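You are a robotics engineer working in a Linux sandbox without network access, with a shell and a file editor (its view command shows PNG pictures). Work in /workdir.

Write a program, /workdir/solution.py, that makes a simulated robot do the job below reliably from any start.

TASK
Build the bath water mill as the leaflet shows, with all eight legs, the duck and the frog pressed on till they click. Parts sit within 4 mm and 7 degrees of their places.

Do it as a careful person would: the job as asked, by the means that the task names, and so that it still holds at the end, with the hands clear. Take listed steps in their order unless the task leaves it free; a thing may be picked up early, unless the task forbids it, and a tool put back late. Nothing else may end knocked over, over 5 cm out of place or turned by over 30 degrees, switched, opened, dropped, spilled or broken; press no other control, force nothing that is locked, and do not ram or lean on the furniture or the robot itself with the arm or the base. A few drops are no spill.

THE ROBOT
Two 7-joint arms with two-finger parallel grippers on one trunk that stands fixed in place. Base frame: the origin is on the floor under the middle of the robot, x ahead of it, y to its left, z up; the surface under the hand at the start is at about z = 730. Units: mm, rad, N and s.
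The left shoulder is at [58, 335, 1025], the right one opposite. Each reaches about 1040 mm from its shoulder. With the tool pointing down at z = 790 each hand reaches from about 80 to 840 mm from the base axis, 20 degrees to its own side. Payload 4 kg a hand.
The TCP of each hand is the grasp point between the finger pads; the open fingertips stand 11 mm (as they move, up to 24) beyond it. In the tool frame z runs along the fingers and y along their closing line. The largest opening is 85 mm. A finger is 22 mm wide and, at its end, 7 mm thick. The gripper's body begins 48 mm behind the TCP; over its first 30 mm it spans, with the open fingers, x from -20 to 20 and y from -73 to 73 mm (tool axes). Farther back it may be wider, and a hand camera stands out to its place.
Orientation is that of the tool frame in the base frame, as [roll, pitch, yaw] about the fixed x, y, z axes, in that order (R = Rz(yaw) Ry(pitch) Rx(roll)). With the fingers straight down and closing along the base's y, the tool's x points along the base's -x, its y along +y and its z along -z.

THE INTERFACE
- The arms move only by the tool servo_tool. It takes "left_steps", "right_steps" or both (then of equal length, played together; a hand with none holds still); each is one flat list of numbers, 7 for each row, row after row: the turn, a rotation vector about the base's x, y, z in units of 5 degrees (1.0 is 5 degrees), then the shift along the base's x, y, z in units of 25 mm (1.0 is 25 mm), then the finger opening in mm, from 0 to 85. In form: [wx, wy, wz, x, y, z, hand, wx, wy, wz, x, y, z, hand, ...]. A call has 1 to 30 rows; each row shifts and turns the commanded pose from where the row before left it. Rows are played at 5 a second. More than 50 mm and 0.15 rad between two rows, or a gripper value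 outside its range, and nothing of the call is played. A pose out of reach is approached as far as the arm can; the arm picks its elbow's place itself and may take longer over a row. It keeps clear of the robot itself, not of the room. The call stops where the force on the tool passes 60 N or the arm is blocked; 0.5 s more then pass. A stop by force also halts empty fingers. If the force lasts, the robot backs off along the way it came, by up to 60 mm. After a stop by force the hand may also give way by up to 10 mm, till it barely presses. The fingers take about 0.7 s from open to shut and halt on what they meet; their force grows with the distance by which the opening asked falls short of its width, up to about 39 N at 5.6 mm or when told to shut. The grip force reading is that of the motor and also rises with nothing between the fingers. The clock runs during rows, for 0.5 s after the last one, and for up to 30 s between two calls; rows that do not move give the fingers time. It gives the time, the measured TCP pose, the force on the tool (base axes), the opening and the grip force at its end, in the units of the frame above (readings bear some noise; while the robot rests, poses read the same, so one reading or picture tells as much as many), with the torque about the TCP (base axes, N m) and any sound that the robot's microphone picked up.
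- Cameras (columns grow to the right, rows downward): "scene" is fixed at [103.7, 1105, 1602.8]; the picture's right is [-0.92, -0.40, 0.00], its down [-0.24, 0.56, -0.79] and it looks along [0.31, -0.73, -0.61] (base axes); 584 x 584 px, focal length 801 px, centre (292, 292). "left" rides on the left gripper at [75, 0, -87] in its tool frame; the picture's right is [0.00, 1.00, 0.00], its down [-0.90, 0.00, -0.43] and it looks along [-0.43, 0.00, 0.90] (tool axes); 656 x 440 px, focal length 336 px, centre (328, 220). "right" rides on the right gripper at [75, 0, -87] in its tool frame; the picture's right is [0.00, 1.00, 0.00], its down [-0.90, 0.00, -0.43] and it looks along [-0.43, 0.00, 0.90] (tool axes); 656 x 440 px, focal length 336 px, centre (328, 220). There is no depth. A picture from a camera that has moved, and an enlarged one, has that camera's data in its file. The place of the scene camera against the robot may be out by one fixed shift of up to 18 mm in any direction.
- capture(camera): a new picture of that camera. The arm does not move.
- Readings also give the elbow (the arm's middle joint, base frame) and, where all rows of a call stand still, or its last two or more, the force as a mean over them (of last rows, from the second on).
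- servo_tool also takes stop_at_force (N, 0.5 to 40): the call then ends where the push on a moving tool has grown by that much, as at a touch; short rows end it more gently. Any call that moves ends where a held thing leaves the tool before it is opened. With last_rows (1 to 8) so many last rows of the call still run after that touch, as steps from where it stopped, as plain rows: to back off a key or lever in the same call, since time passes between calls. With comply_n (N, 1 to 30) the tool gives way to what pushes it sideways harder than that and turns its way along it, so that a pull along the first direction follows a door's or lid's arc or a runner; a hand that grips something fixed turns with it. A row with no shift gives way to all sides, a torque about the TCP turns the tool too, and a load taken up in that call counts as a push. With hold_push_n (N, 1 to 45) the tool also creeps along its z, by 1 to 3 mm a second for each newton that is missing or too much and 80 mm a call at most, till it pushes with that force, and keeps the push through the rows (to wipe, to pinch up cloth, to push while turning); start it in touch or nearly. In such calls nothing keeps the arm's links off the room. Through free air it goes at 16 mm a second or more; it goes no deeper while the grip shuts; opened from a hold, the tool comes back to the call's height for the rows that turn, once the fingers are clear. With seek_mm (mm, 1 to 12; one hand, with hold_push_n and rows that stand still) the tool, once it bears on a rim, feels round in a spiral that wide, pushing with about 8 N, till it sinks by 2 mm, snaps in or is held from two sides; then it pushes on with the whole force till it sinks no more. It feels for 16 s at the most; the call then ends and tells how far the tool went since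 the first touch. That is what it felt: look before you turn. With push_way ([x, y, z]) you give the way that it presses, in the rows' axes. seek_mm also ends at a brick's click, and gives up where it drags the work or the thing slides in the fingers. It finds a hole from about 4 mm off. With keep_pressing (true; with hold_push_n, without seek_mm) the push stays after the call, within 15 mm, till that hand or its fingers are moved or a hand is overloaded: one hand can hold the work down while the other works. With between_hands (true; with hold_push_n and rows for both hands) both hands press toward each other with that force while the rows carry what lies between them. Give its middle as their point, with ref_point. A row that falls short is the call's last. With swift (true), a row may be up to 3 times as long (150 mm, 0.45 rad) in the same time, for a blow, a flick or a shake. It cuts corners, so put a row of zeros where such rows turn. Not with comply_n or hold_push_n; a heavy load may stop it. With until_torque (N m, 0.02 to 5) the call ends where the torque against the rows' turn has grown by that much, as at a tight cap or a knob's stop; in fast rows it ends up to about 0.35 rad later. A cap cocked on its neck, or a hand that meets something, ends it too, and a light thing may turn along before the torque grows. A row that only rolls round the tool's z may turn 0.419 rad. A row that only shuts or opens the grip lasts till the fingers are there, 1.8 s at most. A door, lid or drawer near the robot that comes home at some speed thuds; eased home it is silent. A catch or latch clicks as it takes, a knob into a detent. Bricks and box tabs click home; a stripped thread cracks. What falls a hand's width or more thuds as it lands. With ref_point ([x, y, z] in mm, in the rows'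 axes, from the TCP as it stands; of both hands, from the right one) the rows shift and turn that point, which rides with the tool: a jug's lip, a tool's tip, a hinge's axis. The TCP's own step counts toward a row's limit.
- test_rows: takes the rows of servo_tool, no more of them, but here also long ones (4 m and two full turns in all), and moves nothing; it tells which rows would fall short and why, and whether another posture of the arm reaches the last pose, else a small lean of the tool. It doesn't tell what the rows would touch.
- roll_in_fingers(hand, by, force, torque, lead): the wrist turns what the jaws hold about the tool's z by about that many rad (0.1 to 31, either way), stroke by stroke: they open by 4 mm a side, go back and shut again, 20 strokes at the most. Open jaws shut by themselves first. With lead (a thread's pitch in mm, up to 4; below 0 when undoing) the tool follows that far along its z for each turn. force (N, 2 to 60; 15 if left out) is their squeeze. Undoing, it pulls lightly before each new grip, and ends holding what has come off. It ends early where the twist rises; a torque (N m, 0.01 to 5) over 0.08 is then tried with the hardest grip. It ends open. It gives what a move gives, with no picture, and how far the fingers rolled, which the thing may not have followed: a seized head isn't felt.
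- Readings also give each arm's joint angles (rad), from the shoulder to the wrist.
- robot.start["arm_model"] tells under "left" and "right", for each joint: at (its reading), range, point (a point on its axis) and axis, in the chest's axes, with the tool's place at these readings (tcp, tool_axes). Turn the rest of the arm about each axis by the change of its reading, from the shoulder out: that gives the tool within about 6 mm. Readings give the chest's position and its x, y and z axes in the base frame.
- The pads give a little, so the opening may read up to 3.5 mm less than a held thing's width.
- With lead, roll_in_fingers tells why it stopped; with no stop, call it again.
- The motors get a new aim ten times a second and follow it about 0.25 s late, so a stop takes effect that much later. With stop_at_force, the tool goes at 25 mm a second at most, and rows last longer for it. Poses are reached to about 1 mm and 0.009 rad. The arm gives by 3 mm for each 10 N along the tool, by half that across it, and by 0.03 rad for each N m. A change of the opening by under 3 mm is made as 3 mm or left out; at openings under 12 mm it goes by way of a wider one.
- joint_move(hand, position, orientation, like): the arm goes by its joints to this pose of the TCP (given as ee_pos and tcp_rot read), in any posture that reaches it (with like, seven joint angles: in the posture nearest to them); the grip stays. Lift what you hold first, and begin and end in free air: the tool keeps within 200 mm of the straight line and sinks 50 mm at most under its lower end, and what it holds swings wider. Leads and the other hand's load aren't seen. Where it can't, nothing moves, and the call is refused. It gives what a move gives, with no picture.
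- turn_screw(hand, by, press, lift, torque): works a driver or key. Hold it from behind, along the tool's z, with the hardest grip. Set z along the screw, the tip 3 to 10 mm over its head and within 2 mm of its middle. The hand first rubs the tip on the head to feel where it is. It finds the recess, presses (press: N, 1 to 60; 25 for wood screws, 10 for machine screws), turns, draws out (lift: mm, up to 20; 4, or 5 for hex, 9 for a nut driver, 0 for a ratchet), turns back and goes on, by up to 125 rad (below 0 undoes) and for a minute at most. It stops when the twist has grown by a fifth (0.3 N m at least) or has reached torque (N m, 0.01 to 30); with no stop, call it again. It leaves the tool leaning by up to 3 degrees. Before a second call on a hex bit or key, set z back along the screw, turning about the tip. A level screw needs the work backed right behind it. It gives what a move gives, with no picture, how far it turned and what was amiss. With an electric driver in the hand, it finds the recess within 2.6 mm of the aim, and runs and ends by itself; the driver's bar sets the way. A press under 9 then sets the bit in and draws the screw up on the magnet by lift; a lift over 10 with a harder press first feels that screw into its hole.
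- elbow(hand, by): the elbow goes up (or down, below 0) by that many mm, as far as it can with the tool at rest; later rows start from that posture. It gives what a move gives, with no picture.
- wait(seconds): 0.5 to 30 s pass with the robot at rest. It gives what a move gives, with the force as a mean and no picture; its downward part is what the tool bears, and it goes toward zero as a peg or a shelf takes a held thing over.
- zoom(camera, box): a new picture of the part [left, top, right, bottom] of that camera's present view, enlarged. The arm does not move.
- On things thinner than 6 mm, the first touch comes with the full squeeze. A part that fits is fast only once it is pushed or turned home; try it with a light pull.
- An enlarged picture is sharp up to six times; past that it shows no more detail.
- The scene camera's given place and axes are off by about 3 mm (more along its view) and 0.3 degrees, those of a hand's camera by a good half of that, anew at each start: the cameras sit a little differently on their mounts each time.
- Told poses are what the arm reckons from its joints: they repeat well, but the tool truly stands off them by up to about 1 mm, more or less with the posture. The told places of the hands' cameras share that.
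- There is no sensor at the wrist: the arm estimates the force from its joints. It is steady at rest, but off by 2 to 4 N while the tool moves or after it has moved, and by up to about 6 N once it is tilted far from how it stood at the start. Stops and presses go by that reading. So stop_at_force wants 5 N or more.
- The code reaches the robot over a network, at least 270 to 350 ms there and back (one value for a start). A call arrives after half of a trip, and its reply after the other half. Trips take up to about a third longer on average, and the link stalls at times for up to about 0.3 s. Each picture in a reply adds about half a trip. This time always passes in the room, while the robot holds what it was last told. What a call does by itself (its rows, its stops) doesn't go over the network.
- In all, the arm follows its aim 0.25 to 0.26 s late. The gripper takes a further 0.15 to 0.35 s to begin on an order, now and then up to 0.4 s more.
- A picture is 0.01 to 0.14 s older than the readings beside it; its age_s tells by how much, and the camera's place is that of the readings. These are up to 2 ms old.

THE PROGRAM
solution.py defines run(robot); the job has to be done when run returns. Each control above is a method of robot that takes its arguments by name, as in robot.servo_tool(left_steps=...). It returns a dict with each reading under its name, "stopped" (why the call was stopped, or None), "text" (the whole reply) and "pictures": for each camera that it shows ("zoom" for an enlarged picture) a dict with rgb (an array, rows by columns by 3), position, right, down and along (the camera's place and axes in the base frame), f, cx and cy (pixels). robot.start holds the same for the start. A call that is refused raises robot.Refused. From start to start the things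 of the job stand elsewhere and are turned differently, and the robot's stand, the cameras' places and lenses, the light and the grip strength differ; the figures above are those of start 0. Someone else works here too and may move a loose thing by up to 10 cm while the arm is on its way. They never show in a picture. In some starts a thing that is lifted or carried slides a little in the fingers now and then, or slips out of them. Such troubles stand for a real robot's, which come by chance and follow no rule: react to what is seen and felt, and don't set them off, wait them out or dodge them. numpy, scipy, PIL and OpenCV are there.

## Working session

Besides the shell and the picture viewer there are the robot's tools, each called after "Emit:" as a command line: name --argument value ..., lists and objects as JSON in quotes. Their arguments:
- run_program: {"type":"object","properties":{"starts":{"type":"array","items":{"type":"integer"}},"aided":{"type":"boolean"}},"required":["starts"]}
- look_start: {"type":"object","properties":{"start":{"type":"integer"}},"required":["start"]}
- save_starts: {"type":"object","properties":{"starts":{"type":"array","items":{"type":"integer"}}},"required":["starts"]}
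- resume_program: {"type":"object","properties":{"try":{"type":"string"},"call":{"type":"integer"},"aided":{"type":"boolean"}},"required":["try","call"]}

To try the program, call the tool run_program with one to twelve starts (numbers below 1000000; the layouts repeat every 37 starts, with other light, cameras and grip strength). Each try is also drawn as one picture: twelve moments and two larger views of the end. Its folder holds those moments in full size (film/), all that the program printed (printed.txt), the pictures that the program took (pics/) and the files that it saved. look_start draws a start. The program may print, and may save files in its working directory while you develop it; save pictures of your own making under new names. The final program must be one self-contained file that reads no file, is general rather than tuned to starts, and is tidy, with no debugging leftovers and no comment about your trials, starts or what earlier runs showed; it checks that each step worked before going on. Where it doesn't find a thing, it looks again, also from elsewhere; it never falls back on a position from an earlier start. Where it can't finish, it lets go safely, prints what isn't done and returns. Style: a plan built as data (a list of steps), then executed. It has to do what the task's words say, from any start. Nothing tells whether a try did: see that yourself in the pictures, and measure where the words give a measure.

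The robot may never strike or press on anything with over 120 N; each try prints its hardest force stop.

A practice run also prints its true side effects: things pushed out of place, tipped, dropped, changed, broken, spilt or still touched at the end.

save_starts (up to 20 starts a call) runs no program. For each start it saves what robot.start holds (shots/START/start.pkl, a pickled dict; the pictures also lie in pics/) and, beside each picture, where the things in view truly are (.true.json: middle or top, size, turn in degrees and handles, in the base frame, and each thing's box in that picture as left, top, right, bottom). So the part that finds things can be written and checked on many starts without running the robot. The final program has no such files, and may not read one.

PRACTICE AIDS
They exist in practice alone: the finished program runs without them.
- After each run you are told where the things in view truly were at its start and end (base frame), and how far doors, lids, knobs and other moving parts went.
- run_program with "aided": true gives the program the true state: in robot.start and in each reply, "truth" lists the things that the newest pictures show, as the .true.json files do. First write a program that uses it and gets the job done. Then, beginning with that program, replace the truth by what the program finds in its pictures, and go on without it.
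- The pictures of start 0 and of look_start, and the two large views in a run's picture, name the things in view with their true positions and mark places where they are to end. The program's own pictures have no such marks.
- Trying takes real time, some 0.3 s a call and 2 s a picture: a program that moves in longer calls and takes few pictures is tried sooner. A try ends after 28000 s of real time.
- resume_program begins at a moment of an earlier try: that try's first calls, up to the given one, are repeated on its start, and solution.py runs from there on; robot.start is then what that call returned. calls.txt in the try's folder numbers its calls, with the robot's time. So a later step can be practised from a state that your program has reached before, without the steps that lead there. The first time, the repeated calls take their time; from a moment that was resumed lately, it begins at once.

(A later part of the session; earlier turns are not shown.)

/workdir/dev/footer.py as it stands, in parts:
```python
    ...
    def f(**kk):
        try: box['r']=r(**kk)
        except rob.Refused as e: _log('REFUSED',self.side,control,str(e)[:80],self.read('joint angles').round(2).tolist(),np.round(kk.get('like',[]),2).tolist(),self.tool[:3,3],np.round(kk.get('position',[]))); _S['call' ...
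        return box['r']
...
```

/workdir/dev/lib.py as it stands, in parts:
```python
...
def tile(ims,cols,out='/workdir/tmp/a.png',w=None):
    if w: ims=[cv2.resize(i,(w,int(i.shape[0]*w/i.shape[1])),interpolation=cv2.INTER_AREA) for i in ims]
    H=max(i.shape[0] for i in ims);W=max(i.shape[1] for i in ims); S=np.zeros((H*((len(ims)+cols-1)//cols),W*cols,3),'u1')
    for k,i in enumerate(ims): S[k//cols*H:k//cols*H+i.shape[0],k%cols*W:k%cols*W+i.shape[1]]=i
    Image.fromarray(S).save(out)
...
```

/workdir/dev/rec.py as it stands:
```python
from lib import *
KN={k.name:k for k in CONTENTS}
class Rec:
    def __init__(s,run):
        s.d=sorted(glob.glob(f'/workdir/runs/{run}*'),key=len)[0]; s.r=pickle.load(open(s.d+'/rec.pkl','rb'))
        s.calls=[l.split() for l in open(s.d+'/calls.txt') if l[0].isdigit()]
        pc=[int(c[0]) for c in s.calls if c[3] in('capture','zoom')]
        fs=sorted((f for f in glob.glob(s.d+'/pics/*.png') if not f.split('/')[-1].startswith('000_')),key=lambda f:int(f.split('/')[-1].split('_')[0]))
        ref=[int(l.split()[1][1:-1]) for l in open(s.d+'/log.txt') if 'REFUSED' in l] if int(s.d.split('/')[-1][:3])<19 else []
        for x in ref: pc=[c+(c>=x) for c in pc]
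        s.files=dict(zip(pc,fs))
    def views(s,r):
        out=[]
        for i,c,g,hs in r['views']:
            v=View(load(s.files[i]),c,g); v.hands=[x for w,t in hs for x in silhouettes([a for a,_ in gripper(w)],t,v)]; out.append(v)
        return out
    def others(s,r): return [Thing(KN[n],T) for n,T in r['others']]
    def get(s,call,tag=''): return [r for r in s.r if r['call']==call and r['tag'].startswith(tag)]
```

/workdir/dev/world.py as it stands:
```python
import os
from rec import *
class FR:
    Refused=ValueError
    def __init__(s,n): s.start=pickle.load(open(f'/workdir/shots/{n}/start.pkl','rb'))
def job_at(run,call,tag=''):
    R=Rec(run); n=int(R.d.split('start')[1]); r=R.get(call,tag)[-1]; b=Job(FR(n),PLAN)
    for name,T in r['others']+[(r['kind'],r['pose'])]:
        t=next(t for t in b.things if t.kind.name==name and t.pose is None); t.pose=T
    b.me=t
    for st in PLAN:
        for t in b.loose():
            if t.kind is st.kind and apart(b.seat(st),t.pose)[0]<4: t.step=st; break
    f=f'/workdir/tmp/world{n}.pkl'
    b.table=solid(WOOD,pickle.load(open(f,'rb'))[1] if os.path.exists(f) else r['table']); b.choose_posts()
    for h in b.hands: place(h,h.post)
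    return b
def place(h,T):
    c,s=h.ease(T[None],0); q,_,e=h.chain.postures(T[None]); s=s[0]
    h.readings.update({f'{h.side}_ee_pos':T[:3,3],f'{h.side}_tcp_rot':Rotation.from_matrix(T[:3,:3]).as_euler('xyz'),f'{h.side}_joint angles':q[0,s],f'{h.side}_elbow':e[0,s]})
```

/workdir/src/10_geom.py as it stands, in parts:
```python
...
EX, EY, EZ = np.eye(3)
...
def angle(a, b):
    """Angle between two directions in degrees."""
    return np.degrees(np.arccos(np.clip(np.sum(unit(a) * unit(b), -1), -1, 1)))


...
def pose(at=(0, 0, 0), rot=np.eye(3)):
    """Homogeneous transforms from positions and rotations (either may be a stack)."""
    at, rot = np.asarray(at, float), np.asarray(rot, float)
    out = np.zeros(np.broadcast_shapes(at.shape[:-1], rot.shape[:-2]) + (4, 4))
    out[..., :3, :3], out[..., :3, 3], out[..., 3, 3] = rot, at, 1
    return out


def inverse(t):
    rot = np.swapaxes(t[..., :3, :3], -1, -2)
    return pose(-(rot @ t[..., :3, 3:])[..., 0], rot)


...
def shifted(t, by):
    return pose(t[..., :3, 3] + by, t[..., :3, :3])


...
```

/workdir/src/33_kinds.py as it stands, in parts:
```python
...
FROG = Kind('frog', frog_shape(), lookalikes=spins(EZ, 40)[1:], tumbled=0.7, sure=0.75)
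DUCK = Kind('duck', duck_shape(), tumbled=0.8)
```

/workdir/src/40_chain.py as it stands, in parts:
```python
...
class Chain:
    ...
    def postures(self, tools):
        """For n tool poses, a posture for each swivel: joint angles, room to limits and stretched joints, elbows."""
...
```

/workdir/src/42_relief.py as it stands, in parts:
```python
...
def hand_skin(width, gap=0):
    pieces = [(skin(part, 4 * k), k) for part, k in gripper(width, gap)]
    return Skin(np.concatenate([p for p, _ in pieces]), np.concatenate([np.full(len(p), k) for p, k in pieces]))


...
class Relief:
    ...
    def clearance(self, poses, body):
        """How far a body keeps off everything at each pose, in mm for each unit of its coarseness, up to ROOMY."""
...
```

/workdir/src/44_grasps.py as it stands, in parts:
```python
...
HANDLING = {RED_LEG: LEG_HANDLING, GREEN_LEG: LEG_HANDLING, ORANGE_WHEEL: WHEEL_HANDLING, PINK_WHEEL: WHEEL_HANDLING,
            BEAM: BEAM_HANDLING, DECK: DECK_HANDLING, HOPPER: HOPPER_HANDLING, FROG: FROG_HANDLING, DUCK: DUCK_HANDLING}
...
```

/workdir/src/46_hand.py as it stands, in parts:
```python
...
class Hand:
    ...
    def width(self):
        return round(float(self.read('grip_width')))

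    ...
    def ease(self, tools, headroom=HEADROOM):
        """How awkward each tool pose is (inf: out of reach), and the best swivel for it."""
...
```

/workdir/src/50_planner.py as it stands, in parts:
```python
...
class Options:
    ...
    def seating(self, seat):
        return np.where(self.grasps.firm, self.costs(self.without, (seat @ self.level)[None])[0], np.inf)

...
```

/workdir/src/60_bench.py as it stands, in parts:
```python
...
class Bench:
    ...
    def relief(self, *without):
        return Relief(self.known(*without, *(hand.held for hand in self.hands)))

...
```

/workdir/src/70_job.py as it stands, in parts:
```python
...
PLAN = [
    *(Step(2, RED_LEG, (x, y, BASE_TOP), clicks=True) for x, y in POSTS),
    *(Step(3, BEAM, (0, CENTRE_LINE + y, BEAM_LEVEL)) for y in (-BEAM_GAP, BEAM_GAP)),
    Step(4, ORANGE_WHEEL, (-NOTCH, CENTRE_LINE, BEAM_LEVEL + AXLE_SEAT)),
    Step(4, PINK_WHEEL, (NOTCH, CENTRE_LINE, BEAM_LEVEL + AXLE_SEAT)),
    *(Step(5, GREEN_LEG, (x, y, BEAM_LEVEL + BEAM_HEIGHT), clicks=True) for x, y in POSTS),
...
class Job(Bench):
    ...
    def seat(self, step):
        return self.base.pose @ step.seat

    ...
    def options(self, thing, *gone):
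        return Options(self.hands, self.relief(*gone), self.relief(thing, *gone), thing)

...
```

```bash
cd /workdir; cat src/20_shapes.py src/33_kinds.py
```

```text
# ---------------------------------------------------------------- shapes

OTHER, WOOD, TAN, RED, PINK, ORANGE, YELLOW, GREEN, TEAL, BLUE, WHITE, DARK, RUST = range(13)
Solid = namedtuple('Solid', 'colour corners planes')


def lathe(profile, at=(0, 0, 0), stretch=(1, 1, 1), sides=32):
    """Corners of a convex solid of revolution about z, from (radius, height) pairs."""
    a = np.arange(sides) * 2 * np.pi / sides
    rings = [np.stack([r * np.cos(a), r * np.sin(a), np.full(sides, z)], 1) for r, z in profile]
    return np.concatenate(rings) * stretch + at


def rod(r, z0, z1, x=0, y=0, sides=32):
    return lathe([(r, z0), (r, z1)], (x, y, 0), sides=sides)


def ball(radii, at):
    a = np.radians(np.arange(-81, 82, 18))
    return lathe(zip(np.cos(a), np.sin(a)), at, radii, 16)


def stud(z, x=0, y=0):
    return lathe([(5, -1), (5, 9.4), (3.2, 11.5)], (x, y, z), sides=16)


def solid(colour, corners):
    return Solid(colour, corners, np.unique(ConvexHull(corners).equations.round(5), axis=0))


def beyond(planes, points):
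    """How far points lie outside a convex solid (below 0: inside)."""
    return (points @ planes[:, :3].T + planes[:, 3]).max(-1)


def moved(part, t):
    normals = part.planes[:, :3] @ t[:3, :3].T
    return Solid(part.colour, apply(t, part.corners), np.c_[normals, part.planes[:, 3] - normals @ t[:3, 3]])


def skin(part, spacing):
    """Points all over a convex solid's surface."""
    low, high = part.corners.min(0), part.corners.max(0)
    points = grid(*(np.linspace(a, b, int((b - a) / spacing) + 2) for a, b in zip(low, high)))
    points = points[np.abs(beyond(part.planes, points) - 0.15 * spacing) < 0.6 * spacing]
    for _ in range(3):
        gaps = points @ part.planes[:, :3].T + part.planes[:, 3]
        points = points - part.planes[gaps.argmax(1), :3] * gaps.max(1)[:, None]
    return points


class Shape:
    """Convex solids and round holes. A solid of colour -c hides things like one of c but has no outline."""

    def __init__(self, solids, holes=()):
        self.solids = [s if isinstance(s, Solid) else solid(*s) for s in solids]
        self.holes = list(holes)
        self.corners = np.concatenate([s.corners for s in self.solids])
        self.colour = self.solids[0].colour
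        self.middle = (self.corners.min(0) + self.corners.max(0)) / 2
        self.reach = np.linalg.norm(self.corners - self.middle, axis=1).max()

    def beyond(self, points, where=np.eye(4)):
        return np.min([beyond(moved(s, where).planes, points) for s in self.solids], 0)

    def skin(self):
        return np.concatenate([skin(s, 6) for s in self.solids])


def joined(members):
    """One shape from (shape, pose) pairs."""
    return Shape([moved(s, t) for shape, t in members for s in shape.solids],
                 [(c, apply(t, top), apply(t, bottom)) for shape, t in members for c, top, bottom in shape.holes])


BASE_TOP, LEG_LENGTH, BEAM_HEIGHT, AXLE_SEAT = 16.5, 49.8, 23.2, 16
DECK_THICKNESS, PEDESTAL, HOPPER_STEM = 6.8, 24.5, 15
SPAN, BEAM_GAP, NOTCH, HOPPER_HOLE, CENTRE_LINE = 95, 36, 42.5, 58, 20
CORNERS = [(x, y) for x in (-SPAN, SPAN) for y in (-BEAM_GAP, BEAM_GAP)]
FROG_STUD, LETTERING = (-50, -52), grid(np.arange(0, 81, 2), np.arange(-60, -49, 2), [BASE_TOP])


def base_shape():
    slab = np.concatenate([ball((5.6,) * 3, at) for at in grid((-114.4, 114.4), (-69.4, 69.4), (7.6, 10.8))])
    studs = [stud(BASE_TOP, x, y + CENTRE_LINE) for x, y in CORNERS] + [stud(BASE_TOP, *FROG_STUD)]
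    return Shape([(TEAL, c) for c in [slab] + studs])


def leg_shape(colour):
    return Shape([(colour, rod(10.5, 0, LEG_LENGTH)), (colour, stud(LEG_LENGTH))])


def beam_shape():
    solids = [grid((-SPAN, SPAN), (-9, 9), (0, 12)), grid((6 - NOTCH, NOTCH - 6), (-9, 9), (0, 23))]
    for side in (-1, 1):
        solids += [grid((side * (NOTCH + 6), side * SPAN), (-9, 9), (0, 23)),
                   rod(11, 0, BEAM_HEIGHT, side * SPAN), stud(BEAM_HEIGHT, side * SPAN)]
    return Shape([(YELLOW, c) for c in solids])


def wheel_shape(colour):
    solids = [(colour, rod(36, 15.4, 18)), (colour, rod(36, -18, -15.4)), (-colour, rod(35.2, -17, 17)),
              (colour, lathe([(6.5, -25.3), (8, -23.8), (8, 23.8), (6.5, 25.3)], sides=16)),
              (colour, lathe([(3.3, -50), (4, -49.3), (4, 49.3), (3.3, 50)], sides=16))]
    return Shape([(c, corners @ turn(EX, 90)) for c, corners in solids])


def deck_shape():
    holes = [(6, x, y) for x, y in CORNERS] + [(8.75, x, 0) for x in (-HOPPER_HOLE, HOPPER_HOLE)]
    return Shape([(WHITE, grid((-110, 110), (-49, 49), (0, DECK_THICKNESS))), (WHITE, rod(12, 1, PEDESTAL)),
                  (WHITE, stud(PEDESTAL))],
                 [(WHITE, *(lathe([(r, z)], (x, y, 0)) for z in (DECK_THICKNESS, 0))) for r, x, y in holes])


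def hopper_shape():
    return Shape([(BLUE, lathe([(11.5, HOPPER_STEM), (27, 40), (27, 52)], sides=40)),
                  (BLUE, lathe([(6, 0), (7.5, 1.8), (7.5, HOPPER_STEM + 1)], sides=20))])


def frog_shape():
    solids = [(GREEN, lathe([(14.3, 12.35), (17.07, 18.5), (16.07, 27.55), (9.05, 35)])), (GREEN, rod(15.8, 0, 11.8))]
    for y in (-7.03, 7.03):
        white = lathe([(3.6, 0), (3.1, 1.2), (2, 2.2)], sides=16)[:, (2, 0, 1)] + (10.05, y, 35.2)
        solids += [(GREEN, ball((5.36,) * 3, (6.05, y, 35.06))), (WHITE, white)]
    return Shape(solids)


def duck_shape():
    body = lathe([(10.6, 11.65), (15.8, 17.6), (16.25, 24.6), (8.1, 34.1)], stretch=(1.31, 1, 1), sides=16)
    return Shape([(YELLOW, body), (YELLOW, rod(14, 0, 11.2)), (YELLOW, ball((10.23,) * 3, (10.5, 0, 40.2))),
                  (YELLOW, ball((6.05, 5.2, 5.2), (-20.6, 0, 30.3))), (ORANGE, ball((6, 5, 2.8), (21, 0, 38.5)))])


def leg_board_shape():
    pegs = [rod(4.6, 7, 14, x, y, 12) for x in (-84, -28, 28, 84) for y in (-99, -44)]
    return Shape([(TAN, grid((-123, 123), (-128, 128), (0, 8)))] + [(-TAN, c) for c in pegs])


def wheel_board_shape():
    rests = [rod(13, 7, 26, x, -120, 16) for x in (-92, -2)]
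    rests += [grid((x - 3, x + 3), (-15, 45), (7, 16)) for x in (-110, -64, 0, 44)]
    return Shape([(TAN, grid((-134.5, 134.5), (-160, 160), (0, 8)))] + [(-TAN, c) for c in rests])


def leaflet_shape():
    sheet = [(x + d, y, z) for x, z in ((0, 1), (163, 261)) for y in (-196, 196) for d in (0, 3)]
    behind = [(x, side * y, z) for x, y, z in ((4, 195, 1), (167, 195, 261), (400, 380, 0)) for side in (-1, 1)]
    return Shape([(WHITE, np.array(sheet, float)), (-DARK, np.array(behind, float))])


def tip(opening):
    """How far the fingertips stand beyond the TCP."""
    return np.sqrt(57.15 ** 2 - (opening / 2 - 5) ** 2) - 32.1


def pad_corners(y, z):
    arc = np.radians(np.arange(0, 91, 22.5))
    profile = [(6.1 + 4.8 * np.cos(a), 4.8 * np.sin(a) - 4.8) for a in arc] + [(10.9, -37.5)]
    return np.array([(side * x, b, z + c) for side in (-1, 1) for x, c in profile for b in y])


@functools.lru_cache(None)
def gripper(width, gap=0):
    """The hand in the tool frame as (solid, coarseness), with each finger gap mm off a thing of that width."""
    y, z = width / 2 + gap, tip(width)
    link = [(y + 4, z - 37.5), (y + 31, z - 39), (y + 31, z - 50), (68, -72), (68, -88), (10, -88), (10, -60)]
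    finger = [(pad_corners((y, y + 7), z), 1), (grid((-7.5, 7.5), (y + 7, y + 13.5), (z - 39, z - 6.5)), 1),
              (np.array([(x, b, c) for x in (-19.5, 19.5) for b, c in link]), 2)]
    body = [(np.r_[grid((-20, 20), (-20, 20), [-48]), grid((-20, 20), (-42, 42), [-75])], 2),
            (lathe([(22, -78), (37.5, -90), (42, -140)], sides=12), 3), (grid((-54, -30), (-16, 16), (-127, -83)), 3),
            (np.r_[grid((69, 93), (-13, 13), (-111, -85)), grid((45, 80), (-13, 13), [-135])], 3),
            (grid((30, 80), (-45, 45), (-165, -135)), 4), (lathe([(48, -135), (55, -250), (68, -340)], sides=12), 6)]
    fingers = [(corners * (1, side, 1), k) for corners, k in finger for side in (-1, 1)]
    return [(solid(DARK, corners), k) for corners, k in fingers + body]


# ---------------------------------------------------------------- kinds of things

ONCE, HALF_TURNS, ROUND = pose()[None], spins(EZ, 180), spins(EZ, 15)


class Kind:
    """What is known about a kind of thing."""

    def __init__(self, name, shape, twins=ONCE, lookalikes=(), tumbled=0.0, boxy=False, headings=(0, 360), sure=0.8):
        self.name, self.shape = name, shape
        self.twins = twins  # turns that leave it the same
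        self.lookalikes = lookalikes  # turns and slides that leave its outline much the same
        self.tumbled = tumbled  # how likely it is not to stand upright; 0: it lies flat on the table
        self.boxy = boxy  # it comes to rest on a flat side
        self.headings = headings  # between which it is turned on the table
        self.sure = sure  # the share of its outline that leaves no doubt

    def alike(self, a, b, mm, degrees):
        far = np.linalg.norm(point(a, self.shape.middle) - point(b, self.shape.middle))
        return far < mm and apart(a @ self.twins, b)[1].min() < degrees


class Thing:
    def __init__(self, kind, where=None):
        self.kind, self.shape, self.pose = kind, kind.shape, where
        self.step = None  # the step of the plan that has put it on the mill
        self.clicked = False

    @property
    def middle(self):
        return point(self.pose, self.shape.middle)


def slides(axis, *distances):
    return [pose(side * mm * axis) for mm in distances for side in (-1, 1)]


def rolls(middle, *degrees):
    return [turned(pose(), turn(EX, each), middle * EZ) for each in degrees]


def leg_kind(name, colour):
    return Kind(name, leg_shape(colour), ROUND, rolls(LEG_LENGTH / 2, 180) + slides(EZ, 15), 0.9)


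def wheel_kind(name, colour):
    return Kind(name, wheel_shape(colour), product(HALF_TURNS, spins(EY, 15)), tumbled=0.3)


LEAFLET = Kind('leaflet', leaflet_shape(), headings=(-30, 30), sure=0.6)
LEG_BOARD = Kind('leg board', leg_board_shape(), headings=(-125, -55), sure=0.5)
WHEEL_BOARD = Kind('wheel board', wheel_board_shape(), headings=(-125, -55), sure=0.5)
BASE = Kind('base', base_shape(), HALF_TURNS)
RED_LEG, GREEN_LEG = leg_kind('red leg', RED), leg_kind('green leg', GREEN)
BEAM = Kind('beam', beam_shape(), HALF_TURNS, slides(EX, 20, 40, 60, 80) + rolls(12, 0, 90, -90), 0.3, boxy=True)
ORANGE_WHEEL, PINK_WHEEL = wheel_kind('orange wheel', ORANGE), wheel_kind('pink wheel', PINK)
DECK = Kind('deck', deck_shape(), HALF_TURNS, [pose()] + slides(EX, 20, 40, 60) + slides(EY, 20), 0.1, True, sure=0.7)
HOPPER = Kind('hopper', hopper_shape(), ROUND, rolls(46, 180), 0.7)
FROG = Kind('frog', frog_shape(), lookalikes=spins(EZ, 40)[1:], tumbled=0.7, sure=0.75)
DUCK = Kind('duck', duck_shape(), tumbled=0.8)
```

```bash
cd /workdir; cat dev/lib.py | head -30; cat > tmp/t1.py <<'E'
from world import *
def why(run,call,kind,side,n=3):
    R=Rec(run); r=R.get(call,'measure')[-1]
    b=job_at(run,call,'measure'); h=b.hands[side]; t=b.me
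    tool=r['views'][0][3][0][1]; w=r['views'][0][3][0][0]
    h.held=t; h.grip=inverse(tool)@r['pose']; h.gap=4
    st=next(s for s in PLAN if s.kind is kind); goal=b.seat(st)@inverse(h.grip); rel=b.relief()
    print(run,call,'w',w,'goal',goal[:3,3],'z',goal[:3,2].round(2).tolist(),'tilt',angle(goal[:3,2],-EZ),'roll',abs(90-angle(goal[:3,1],EZ)))
    print(' ease',h.ease(goal[None]),'ease0',h.ease(goal[None],0),'ease40',h.ease(goal[None],40), 'room',h.chain.postures(goal[None])[1].max(), h.chain.postures(shifted(goal,80*EZ)[None])[1].max())
    for g in (3,2,1): print(' clear',g,rel.clearance(goal[None],hand_skin(w+1,g)))
    G=HANDLING[kind].grasps; 
    o=b.options(t); s=o.seating(b.seat(st))
    for hh in (0,1):
        for k in np.flatnonzero(np.isfinite(s[hh,0])): 
            T=b.seat(st)@o.level@G.pose[k]
            print('   plan',hh,k,s[hh,0,k].round(2),'lean',angle(T[:3,2],-EZ).round(), 'az',np.degrees(np.arctan2(T[1,2],T[0,2])).round(),'x',T[:3,0].round(2).tolist(),'ease',b.hands[hh].ease(T[None])[0].round(2),'clr',o.without.clearance(T[None],hand_skin(int(G.width[k]),4)))
    return b
why('030_start27',793,FROG,1); why('030_start27',866,FROG,1); why('030_start35',1015,DUCK,0)
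E
cd dev; python ../tmp/t1.py 2>&1 | tail -70 || true; cd ..; PYTHONPATH=dev python tmp/t1.py 2>&1 | tail -70
```

```text
import sys,time; sys.path.insert(0,'/workdir/dev')
from util import *
for f in sorted(glob.glob('/workdir/src/*.py')): exec(compile(open(f).read(),f,'exec'))
np.set_printoptions(suppress=True,precision=2,linewidth=180)
PAL=np.array([(90,90,90),(90,60,40),(190,160,110),(255,0,0),(255,130,220),(255,130,0),(255,255,0),(0,220,0),(0,200,200),(0,0,255),(255,255,255),(0,0,0),(60,0,90)],'u1')
def mkview(p,gain,mount,w=85):
    tool=camera_of(p)@inverse(MOUNT); v=View(p,tool@mount,gain); return v
def survey_views(s):
    d=sorted(glob.glob(f'/workdir/runs/0[12][3569]_start{s}/rec.pkl'))[-1][:-7]; out=[]
    for h in('left','right'):
        fs=sorted(glob.glob(d+f'pics/0[0-9][0-9]_{h}.png'))[:10]; p0=load(fs[0]); g,m=wood_gain([load(f) for f in fs[1:]]),camera_mount(p0)
        out+=[mkview(load(f),g,m) for f in fs[1:]]
    return out,[]
def draw(v,items,lab=False,others=()):
    im=(PAL[v.label[1:-1,1:-1]] if lab else np.clip(v.rgb,0,255).astype('u1')).copy()
    for sh,T in items:
        l,n,c=outline(sh,T,v,v.covers(others))
        for u in v.pixels(l): cv2.circle(im,(int(u[0]*16),int(u[1]*16)),12,(255,0,255),-1,cv2.LINE_AA,4)
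    return im
def tile(ims,cols,out='/workdir/tmp/a.png',w=None):
    if w: ims=[cv2.resize(i,(w,int(i.shape[0]*w/i.shape[1])),interpolation=cv2.INTER_AREA) for i in ims]
    H=max(i.shape[0] for i in ims);W=max(i.shape[1] for i in ims); S=np.zeros((H*((len(ims)+cols-1)//cols),W*cols,3),'u1')
    for k,i in enumerate(ims): S[k//cols*H:k//cols*H+i.shape[0],k%cols*W:k%cols*W+i.shape[1]]=i
    Image.fromarray(S).save(out)
def rpy(T): return Rotation.from_matrix(T[:3,:3]).as_euler('xyz',degrees=True).round(1)
Traceback (most recent call last):
  File "/workdir/dev/../tmp/t1.py", line 1, in <module>
    from world import *
ModuleNotFoundError: No module named 'world'
Traceback (most recent call last):
  File "/workdir/tmp/t1.py", line 1, in <module>
    from world import *
  File "/workdir/dev/world.py", line 2, in <module>
    from rec import *
  File "/workdir/dev/rec.py", line 1, in <module>
    from lib import *
  File "/workdir/dev/lib.py", line 2, in <module>
    from util import *
  File "/workdir/dev/util.py", line 1, in <module>
    import json,numpy as np,cv2,glob,pickle
ModuleNotFoundError: No module named 'cv2'
```

```bash
cd /workdir; echo $PYTHONPATH; cp tmp/t1.py dev/why.py; cd dev; python why.py 2>&1 | tail -70
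```

```text
030_start27 793 w 35 goal [621.62 -68.9  783.71] z [-0.26, 0.03, -0.97] tilt 15.152858482084216 roll 0.08097746214751567
 ease (array([0.17]), array([9])) ease0 (array([0.08]), array([9])) ease40 (array([0.11]), array([9])) room 0.42457351958238965 0.32347920168060096
 clear 3 [1.]
 clear 2 [1.]
 clear 1 [1.]
   plan 1 97 2.23 lean 18.0 az 165.0 x [0.92, -0.25, -0.31] ease [0.22] clr [1.98]
   plan 1 98 3.15 lean 18.0 az -175.0 x [0.95, 0.08, -0.31] ease [1.14] clr [1.98]
030_start27 866 w 35 goal [620.66 -70.93 785.  ] z [-0.23, 0.07, -0.97] tilt 14.014117675059305 roll 1.1038105650620196
 ease (array([0.07]), array([9])) ease0 (array([0.02]), array([9])) ease40 (array([0.04]), array([9])) room 0.543721942160142 0.45447034133244824
 clear 3 [0.11]
 clear 2 [0.11]
 clear 1 [0.11]
   plan 1 92 2.27 lean 18.0 az 167.0 x [0.93, -0.22, -0.31] ease [0.25] clr [1.98]
030_start35 1015 w 32 goal [507.35  78.22 934.69] z [-0.0, -0.01, -1.0] tilt 0.739353683480125 roll 0.3528942933956216
 ease (array([0.01]), array([5])) ease0 (array([0.]), array([5])) ease40 (array([0.]), array([5])) room 0.7019219155187297 0.5789216151030312
 clear 3 [1.]
 clear 2 [2.]
 clear 1 [3.]
   plan 0 6 3.54 lean 30.0 az 100.0 x [0.15, -0.85, -0.5] ease [0.9] clr [2.]
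   plan 0 7 3.54 lean 30.0 az 100.0 x [-0.15, 0.85, 0.5] ease [0.9] clr [2.]
   plan 0 12 2.57 lean 15.0 az 100.0 x [0.17, -0.95, -0.25] ease [0.17] clr [2.]
   plan 0 13 2.57 lean 15.0 az 100.0 x [-0.17, 0.95, 0.25] ease [0.17] clr [2.]
   plan 0 14 2.42 lean 15.0 az 100.0 x [0.17, -0.95, -0.25] ease [0.16] clr [2.]
   plan 0 15 2.42 lean 15.0 az 100.0 x [-0.17, 0.95, 0.25] ease [0.16] clr [2.]
   plan 0 18 1.21 lean 0.0 az -58.0 x [0.18, -0.98, 0.0] ease [0.01] clr [3.]
   plan 0 19 1.28 lean 0.0 az -58.0 x [-0.18, 0.98, -0.0] ease [0.07] clr [3.]
   plan 0 20 1.06 lean 0.0 az -58.0 x [0.18, -0.98, 0.0] ease [0.01] clr [3.]
   plan 0 21 1.13 lean 0.0 az -58.0 x [-0.18, 0.98, -0.0] ease [0.07] clr [3.]
   plan 0 24 2.42 lean 15.0 az -80.0 x [0.17, -0.95, 0.26] ease [0.01] clr [2.]
   plan 0 25 2.45 lean 15.0 az -80.0 x [-0.17, 0.95, -0.26] ease [0.04] clr [2.]
   plan 0 26 2.27 lean 15.0 az -80.0 x [0.17, -0.95, 0.26] ease [0.01] clr [2.]
   plan 0 27 2.3 lean 15.0 az -80.0 x [-0.17, 0.95, -0.26] ease [0.04] clr [2.]
   plan 0 30 2.71 lean 30.0 az -80.0 x [0.15, -0.85, 0.5] ease [0.06] clr [2.]
   plan 0 31 2.72 lean 30.0 az -80.0 x [-0.15, 0.85, -0.5] ease [0.07] clr [2.]
   plan 1 6 2.64 lean 30.0 az 100.0 x [0.15, -0.85, -0.5] ease [0.] clr [2.]
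   plan 1 7 2.64 lean 30.0 az 100.0 x [-0.15, 0.85, 0.5] ease [0.] clr [2.]
   plan 1 12 2.41 lean 15.0 az 100.0 x [0.17, -0.95, -0.25] ease [0.] clr [2.]
   plan 1 13 2.41 lean 15.0 az 100.0 x [-0.17, 0.95, 0.25] ease [0.] clr [2.]
   plan 1 14 2.26 lean 15.0 az 100.0 x [0.17, -0.95, -0.25] ease [0.] clr [2.]
   plan 1 15 2.26 lean 15.0 az 100.0 x [-0.17, 0.95, 0.25] ease [0.] clr [2.]
   plan 1 18 1.3 lean 0.0 az -58.0 x [0.18, -0.98, 0.0] ease [0.09] clr [3.]
   plan 1 19 1.3 lean 0.0 az -58.0 x [-0.18, 0.98, -0.0] ease [0.09] clr [3.]
   plan 1 20 1.14 lean 0.0 az -58.0 x [0.18, -0.98, 0.0] ease [0.09] clr [3.]
   plan 1 21 1.14 lean 0.0 az -58.0 x [-0.18, 0.98, -0.0] ease [0.09] clr [3.]
   plan 1 24 3.26 lean 15.0 az -80.0 x [0.17, -0.95, 0.26] ease [0.85] clr [2.]
   plan 1 25 3.26 lean 15.0 az -80.0 x [-0.17, 0.95, -0.26] ease [0.85] clr [2.]
   plan 1 26 3.04 lean 15.0 az -80.0 x [0.17, -0.95, 0.26] ease [0.78] clr [2.]
   plan 1 27 3.03 lean 15.0 az -80.0 x [-0.17, 0.95, -0.26] ease [0.77] clr [2.]
```

```bash
cd /workdir; ls runs/028_start36 | head; head -5 runs/028_start36/calls.txt; wc -l runs/028_start36/calls.txt; grep -n "left the tool" runs/028_start36/calls.txt; sed -n '740,760p' runs/028_start36/calls.txt | cut -c1-200; ls runs/028_start36/pics | grep png | wc -l; cat src/35_search.py
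```

```text
calls.txt
film
film.png
pics
printed.txt
solution.py
1 1.4 s servo_tool
2 3.9 s servo_tool
3 5.8 s servo_tool
4 6.3 s capture
5 10.9 s servo_tool
1266 runs/028_start36/calls.txt
740 1449.0 s servo_tool
741 1450.5 s servo_tool
742 1454.4 s joint_move
743 1458.2 s joint_move
744 1459.3 s servo_tool
745 1461.3 s servo_tool
746 1462.7 s servo_tool
747 1469.6 s joint_move
748 1476.2 s joint_move
749 1477.2 s servo_tool
750 1478.3 s servo_tool
751 1478.7 s capture
752 1481.9 s servo_tool
753 1482.3 s capture
754 1484.8 s servo_tool
755 1485.3 s capture
756 1487.9 s servo_tool
757 1488.3 s capture
758 1490.1 s servo_tool
759 1490.4 s capture
760 1492.9 s servo_tool
312
# ---------------------------------------------------------------- finding things

RANDOM = np.random.default_rng(0)


def spread_out(points, count):
    """An evenly spread choice of points."""
    chosen, gap = [], np.full(len(points), np.inf)
    for _ in range(count):
        chosen.append(points[gap.argmax()])
        gap = np.minimum(gap, np.linalg.norm(points - chosen[-1], axis=1))
    return np.array(chosen)


@functools.lru_cache(None)
def probes(kind):
    """Points inside a thing and points round it; for what lies flat, just above the table."""
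    low, high = kind.shape.corners.min(0) - 12, kind.shape.corners.max(0) + 12
    if not kind.tumbled:
        low[2], high[2], high[0] = 6, 6, min(high[0], 150)
    points = RANDOM.uniform(low, high, (12000, 3))
    gap = kind.shape.beyond(points)
    return spread_out(points[gap < np.median(gap[gap < 0]) / 2], 50), spread_out(points[(gap > 5) & (gap < 10)], 50)


class Votes:
    """What colours a set of views sees at each point of a lattice over the table."""
    STEP, LOW, SPREAD = 4.0, np.array([170.0, -620.0, TABLE - 2]), (860, 1360)

    def __init__(self, views, height):
        self.size = (np.array([*self.SPREAD, height]) / self.STEP).astype(int)
        self.points = (grid(*map(np.arange, self.size)) * self.STEP + self.LOW).astype('f4')
        self.views = [copy.copy(v) for v in views]
        self.labels = np.stack([v.at(self.points) for v in views])
        self.open = np.ones(self.size, bool)
        self.open[[0, -1]] = self.open[:, [0, -1]] = self.open[:, :, [0, -1]] = False

    def share(self, *colours):
        """The share of the views that see one of these colours, among those that see the point at all."""
        some = np.flatnonzero(np.any([(self.labels == c).any(0) for c in colours], 0) & self.open.ravel())
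        labels = np.stack([v.at(self.points[some]) for v in self.views])
        share = np.zeros(self.size, 'f4')
        share.flat[some] = np.isin(labels, colours).sum(0) / np.maximum(np.sum(labels != DARK, 0), 2)
        return share

    def table(self):
        """The part of the table top that is in view, as a prism."""
        labels = self.labels[:, 1::self.size[2]]
        wood = np.isin(labels, (WOOD, TAN, *PAINTS)).sum(0) > 0.7 * np.sum(labels != DARK, 0)
        wood = ndimage.binary_opening(wood.reshape(self.size[:2]), iterations=3)
        patches = ndimage.label(wood)[0]
        cells = np.argwhere(patches == np.bincount(patches[wood], minlength=1).argmax())
        corners = cells[ConvexHull(cells).vertices] * self.STEP + self.LOW[:2]
        return solid(WOOD, np.array([(*c, z) for c in corners for z in (0, 3000)]))

    def keep_over(self, table):
        self.open &= (beyond(table.planes, self.points[::self.size[2]]) < 15).reshape(*self.size[:2], 1)

    def strike_out(self, thing):
        """Takes a known thing's room and pixels out of the vote."""
        corners = apply(thing.pose, thing.shape.corners)
        low, high = (np.clip((c - self.LOW) / self.STEP, 0, self.size).astype(int)
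                     for c in (corners.min(0), corners.max(0) + 2 * self.STEP))
        box = tuple(map(slice, low, high))
        self.open[box] &= thing.shape.beyond(self.points.reshape(*self.size, 3)[box], thing.pose) > 1
        for view in self.views if thing.shape.colour != TAN else ():
            mask = np.zeros(view.label.shape, 'u1')
            for s in silhouettes(thing.shape.solids, thing.pose, view):
                cv2.fillConvexPoly(mask, np.clip(view.pixels(s.corners) + 1.5, -2e4, 2e4).astype('i4'), 1)
            mask = (cv2.dilate(mask, np.ones((7, 7), 'u1')) > 0) & (view.label == thing.shape.colour)
            view.label = np.where(mask, np.uint8(DARK), view.label)

    def guesses(self, kind, count):
        """Poses at which a kind's shape is filled with its colour and not surrounded by it, best first."""
        inner, outer = probes(kind)
        support = self.share(kind.shape.colour) ** 2
        if not kind.tumbled:
            support = ndimage.uniform_filter(self.share(kind.shape.colour) - self.share(WOOD), (3, 3, 1))
        support = support.ravel()
        strong = np.flatnonzero(support > 0.3)
        if len(strong) < 10:
            return []
        spots, weights = np.r_[inner, outer].astype('f4'), np.repeat([1 / len(inner), -0.5 / len(outer)], 50)
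        strides = np.array([self.size[1] * self.size[2], self.size[2], 1])

        def score(poses):
            cells = apply((pose(0.5 - self.LOW / self.STEP, np.eye(3) / self.STEP) @ poses).astype('f4'), spots)
            return support[np.clip(cells.astype('i4'), 0, self.size - 1) @ strides] @ weights

        n = 12000
        rot = turn(EZ, RANDOM.uniform(*kind.headings, n))
        tumbled = RANDOM.random(n) < kind.tumbled
        rot[tumbled] = Rotation.random(n, RANDOM).as_matrix()[tumbled]
        at = self.points[RANDOM.choice(strong, n)] - (rot @ inner[RANDOM.integers(50, size=n), :, None])[..., 0]
        loose = np.array([1, 1, 1, 1, 1, 1] if kind.tumbled else [0, 0, 1, 1, 1, 0])
        at[:, 2] = at[:, 2] if kind.tumbled else TABLE
        poses = pose(at, rot)
        poses = poses[np.argsort(-score(poses))[:50]]
        for size in np.geomspace(np.clip(kind.shape.reach / 8, 5, 16), 1.2, 12):
            steps = RANDOM.normal(size=(len(poses), 24, 6)) * loose * size * np.repeat([1.2 / kind.shape.reach, 1], 3)
            steps[:, 0] = 0
            rot = exp_rot(steps[..., :3].reshape(-1, 3)).reshape(-1, 24, 3, 3) @ poses[:, None, :3, :3]
            tries = pose(point(poses, kind.shape.middle)[:, None] + steps[..., 3:] - rot @ kind.shape.middle, rot)
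            scores = score(tries)
            poses = tries[np.arange(len(tries)), scores.argmax(1)]
        chosen = []
        for where in poses[np.argsort(-scores.max(1))]:
            if len(chosen) < count and not any(kind.alike(where, other, 8, 30) for other in chosen):
                chosen.append(where)
        return chosen


def seeing(views, kind, where):
    """The views that show some of a thing."""
    spots = apply(where, probes(kind)[0])
    return [v for v in views if np.mean(v.at(spots) != DARK) > 0.15]


def settled(kind, where):
    """The nearest pose in which a kind with flat sides would rest on one."""
    if not kind.boxy:
        return where
    up = max(np.r_[where[:3, :3].T, -where[:3, :3].T], key=lambda way: way[2])
    return turned(where, align(up, EZ), point(where, kind.shape.middle))


def oddness(kind, where, others):
    """A penalty for poses that are sunk into the table or into other things, upside down or on an edge."""
    shape, middle = kind.shape, point(where, kind.shape.middle)
    corners, core = apply(where, shape.corners), apply(where, probes(kind)[0])
    near = [t for t in others if kind.tumbled and t.shape.colour != TAN
            and np.linalg.norm(t.middle - middle) < shape.reach + t.shape.reach]
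    depths = [-t.shape.beyond(corners, t.pose).min() for t in near if shape.reach < 40]
    sunk = max([TABLE - corners[:, 2].min()] + depths)
    shared = max((np.mean(t.shape.beyond(core, t.pose) < 0) for t in near), default=0)
    upside_down = (where[2, 2] < -0.8) * (0.2 if kind is HOPPER and corners[:, 2].min() > TABLE + 25 else 0.06)
    askew = apart(where, settled(kind, where))[1]
    return 0.04 * max(sunk - 2.5, 0) + max(shared - 0.2, 0) + upside_down + 0.004 * np.clip(askew - 4, 0, 20)


def refine(kind, where, views, others, reaches=COARSE, spread=FREE):
    """The best outline fit near a pose, also trying the poses that look much the same."""
    views = seeing(views, kind, where)

    def tried(start, level=False):
        limits = np.minimum(spread, LEVEL if level else FREE) if kind.tumbled else FLAT
        found = fit(kind.shape, start, views, others, limits, reaches)
        return found._replace(share=found.share - oddness(kind, found.pose, others))

    def worth(found):
        return found.share * (found.count + 1) ** 0.3

    best = tried(where)
    for _ in range(3 if len(kind.lookalikes) else 0):
        if best.share < 0.25 or (best.share > 0.88 and len(kind.twins) > 1):
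            break
        rival = max((tried(settled(kind, best.pose) @ t, kind.boxy) for t in kind.lookalikes), key=worth)
        if worth(rival) < 1.02 * worth(best):
            break
        best = rival
    return best


def search(kind, votes, views, others):
    """The best fit of a kind of thing anywhere in the views, or None."""
    best = Fit(None, kind.sure / 2, 0)
    for _ in range(3):
        for where in votes.guesses(kind, 6):
            found = refine(kind, where, views, others)
            if found.count > 30 and found.share > best.share:
                best = found
            if best.share > kind.sure:
                return best
        if best.share > 0.75 * kind.sure:
            break
    return best if best.count else None


def front_forward(where, views):
    """Turns the base's pose round if its lettering is on the other side."""
    ways = [where, where @ pose(rot=turn(EZ, 180))]
    return max(ways, key=lambda t: sum(np.sum(v.at(apply(t, LETTERING)) == WHITE) for v in views))
```

View /workdir/runs/028_start36/film.png

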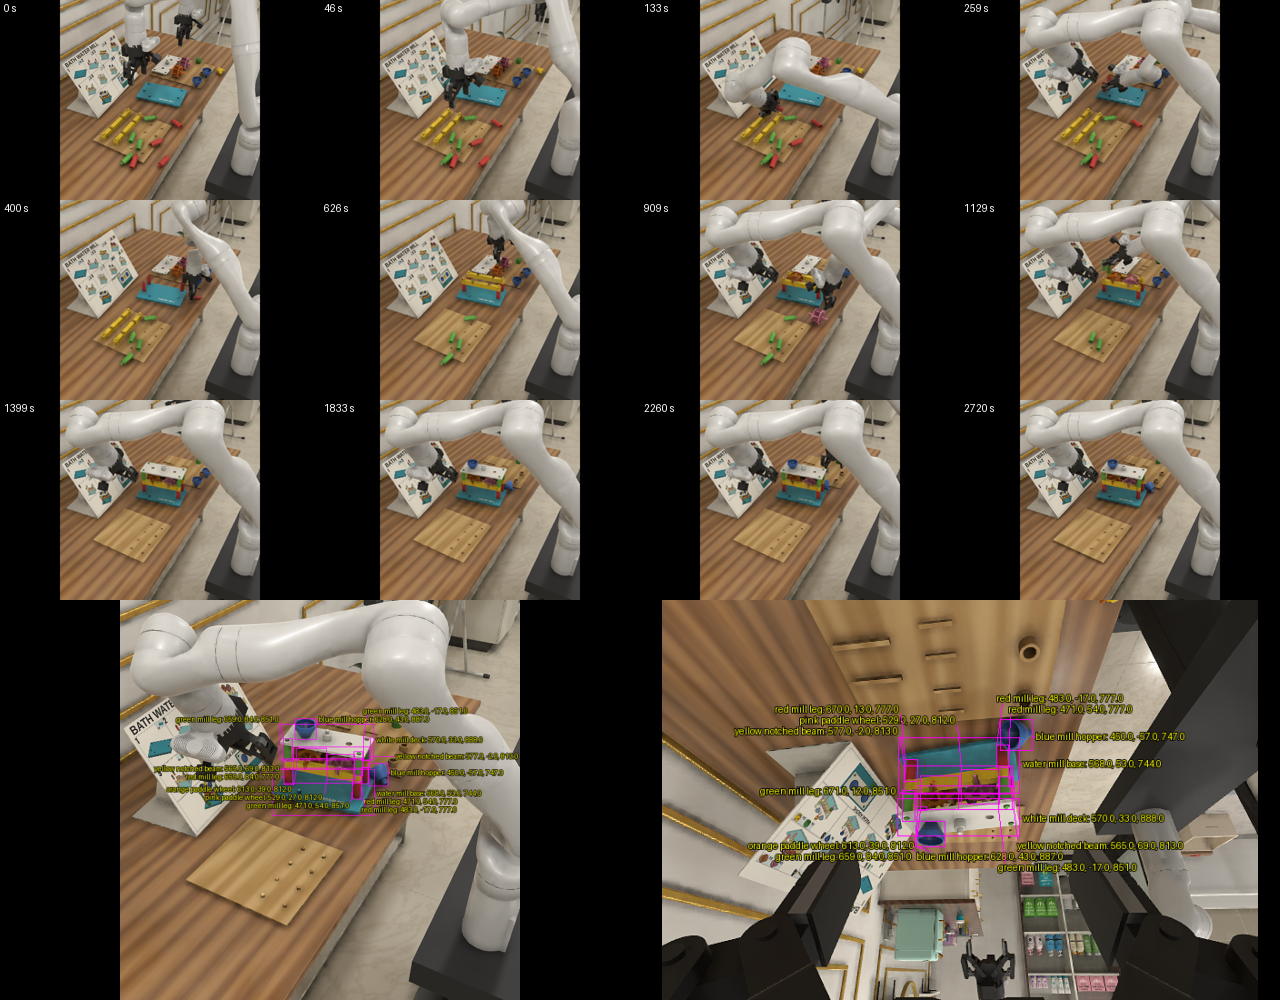

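```bash
cd /workdir; python - <<'E'
L=[l.split() for l in open('runs/028_start36/calls.txt') if l[0].isdigit()]
s=''
for l in L[690:]:
    s+={'servo_tool':'s','joint_move':'J','capture':'c','zoom':'z'}[l[3]]
    if int(l[0])%50==0: s+=f'\n{l[0]} {l[1]}: '
print(s)
import glob
fs=sorted(glob.glob('runs/028_start36/pics/*.png')); pc=[int(c[0]) for c in L if c[3] in('capture','zoom')]
fs=[f for f in fs if '/000_' not in f]; print(len(fs),len(pc)); print([(c,f.split('/')[-1][:-4]) for c,f in zip(pc,fs) if c>740 and 'zoom' in f])
E
ls runs/028_start36/film
```

```text
csJsczsczs
700 1374.1: czsczsssssssczJJsJJszJszJJszsssssssscsJssJJsssJJss
750 1478.3: cscscscscscJJsJJsscscscscscscJJsJJszJszJsczJszssss
800 1590.0: sssscJsczsczsczsczsczsczsssssssczJJsJszJJszssJJsss
850 1692.9: sssssJszsJszssJJJsssJJssssssssJJsJszsJJszssssJsJJs
900 1806.8: ssssssJsJJszJszssJJJsJJsscscscscscscJJsJJsscscscsc
950 1927.3: scscJsJszsJszssJJJssssJJssssssssJJsJszsJJszsssJJss
1000 2056.7: sssssJsJJszJszssJJJsJJsscscscscscscJJsJJsscscscscs
1050 2174.9: cscJJsJszsJszsssJJssssssssJszJJszssJssssssssJszsJs
1100 2300.2: zsJJsJJsscscscscscscJJsJJsscscscscscscJJsJszsJszss
1150 2426.3: JJJsssJJssssssssJJsJszsJJszsJJsssJJssssssssJszJszs
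1200 2542.7: JJsJJsscscscscscscJJsJJsscscscscscscJJsJszsJszsJJs
1250 2675.9: sssJJssssssssJJs
309 309
[(753, '547_zoom'), (755, '553_zoom'), (757, '556_zoom'), (761, '560_zoom'), (769, '564_zoom'), (775, '580_zoom'), (779, '583_zoom'), (789, '597_zoom'), (792, '605_zoom'), (793, '608_zoom'), (796, '611_zoom'), (809, '625_zoom'), (812, '628_zoom'), (815, '642_zoom'), (817, '649_zoom'), (818, '652_zoom'), (820, '655_zoom'), (824, '669_zoom'), (833, '672_zoom'), (843, '684_zoom'), (858, '688_zoom'), (862, '691_zoom'), (886, '695_zoom'), (915, '709_zoom'), (928, '712_zoom'), (932, '726_zoom'), (934, '732_zoom'), (936, '736_zoom'), (950, '753_zoom'), (954, '756_zoom'), (963, '759_zoom'), (993, '762_zoom'), (1014, '771_zoom'), (1025, '779_zoom'), (1027, '782_zoom'), (1029, '786_zoom'), (1097, '846_zoom'), (1101, '849_zoom'), (1112, '853_zoom'), (1114, '856_zoom'), (1120, '869_zoom'), (1130, '872_zoom'), (1134, '875_zoom'), (1138, '878_zoom'), (1148, '881_zoom'), (1177, '884_zoom'), (1199, '893_zoom'), (1208, '900_zoom'), (1210, '904_zoom'), (1212, '919_zoom'), (1214, '923_zoom'), (1216, '948_zoom'), (1218, '953_zoom'), (1226, '975_zoom'), (1228, '978_zoom')]
00_0s.png
01_46s.png
02_133s.png
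03_259s.png
04_400s.png
05_626s.png
06_909s.png
07_1129s.png
08_1399s.png
09_1833s.png
10_2260s.png
11_2720s.png
```

```bash
cd /workdir/dev; cat > zz.py <<'E'
from lib import *
run,a,b=sys.argv[1],int(sys.argv[2]),int(sys.argv[3]); step=int(sys.argv[4]) if len(sys.argv)>4 else 1
d=sorted(glob.glob(f'/workdir/runs/{run}*'),key=len)[0]
L=[l.split() for l in open(d+'/calls.txt') if l[0].isdigit()]; pc=[int(c[0]) for c in L if c[3] in('capture','zoom')]
fs=sorted((f for f in glob.glob(d+'/pics/*.png') if '/000_' not in f),key=lambda f:int(f.split('/')[-1].split('_')[0]))
ims=[]
for c,f in zip(pc,fs):
    if a<=c<=b and 'zoom' in f:
        im=np.array(Image.open(f).convert('RGB')); cv2.putText(im,str(c),(10,50),0,1.8,(255,255,255),4); ims.append(im)
tile(ims[::step],6,w=240); print(len(ims))
E
python zz.py 028_start36 770 1270
```

```text
39
```

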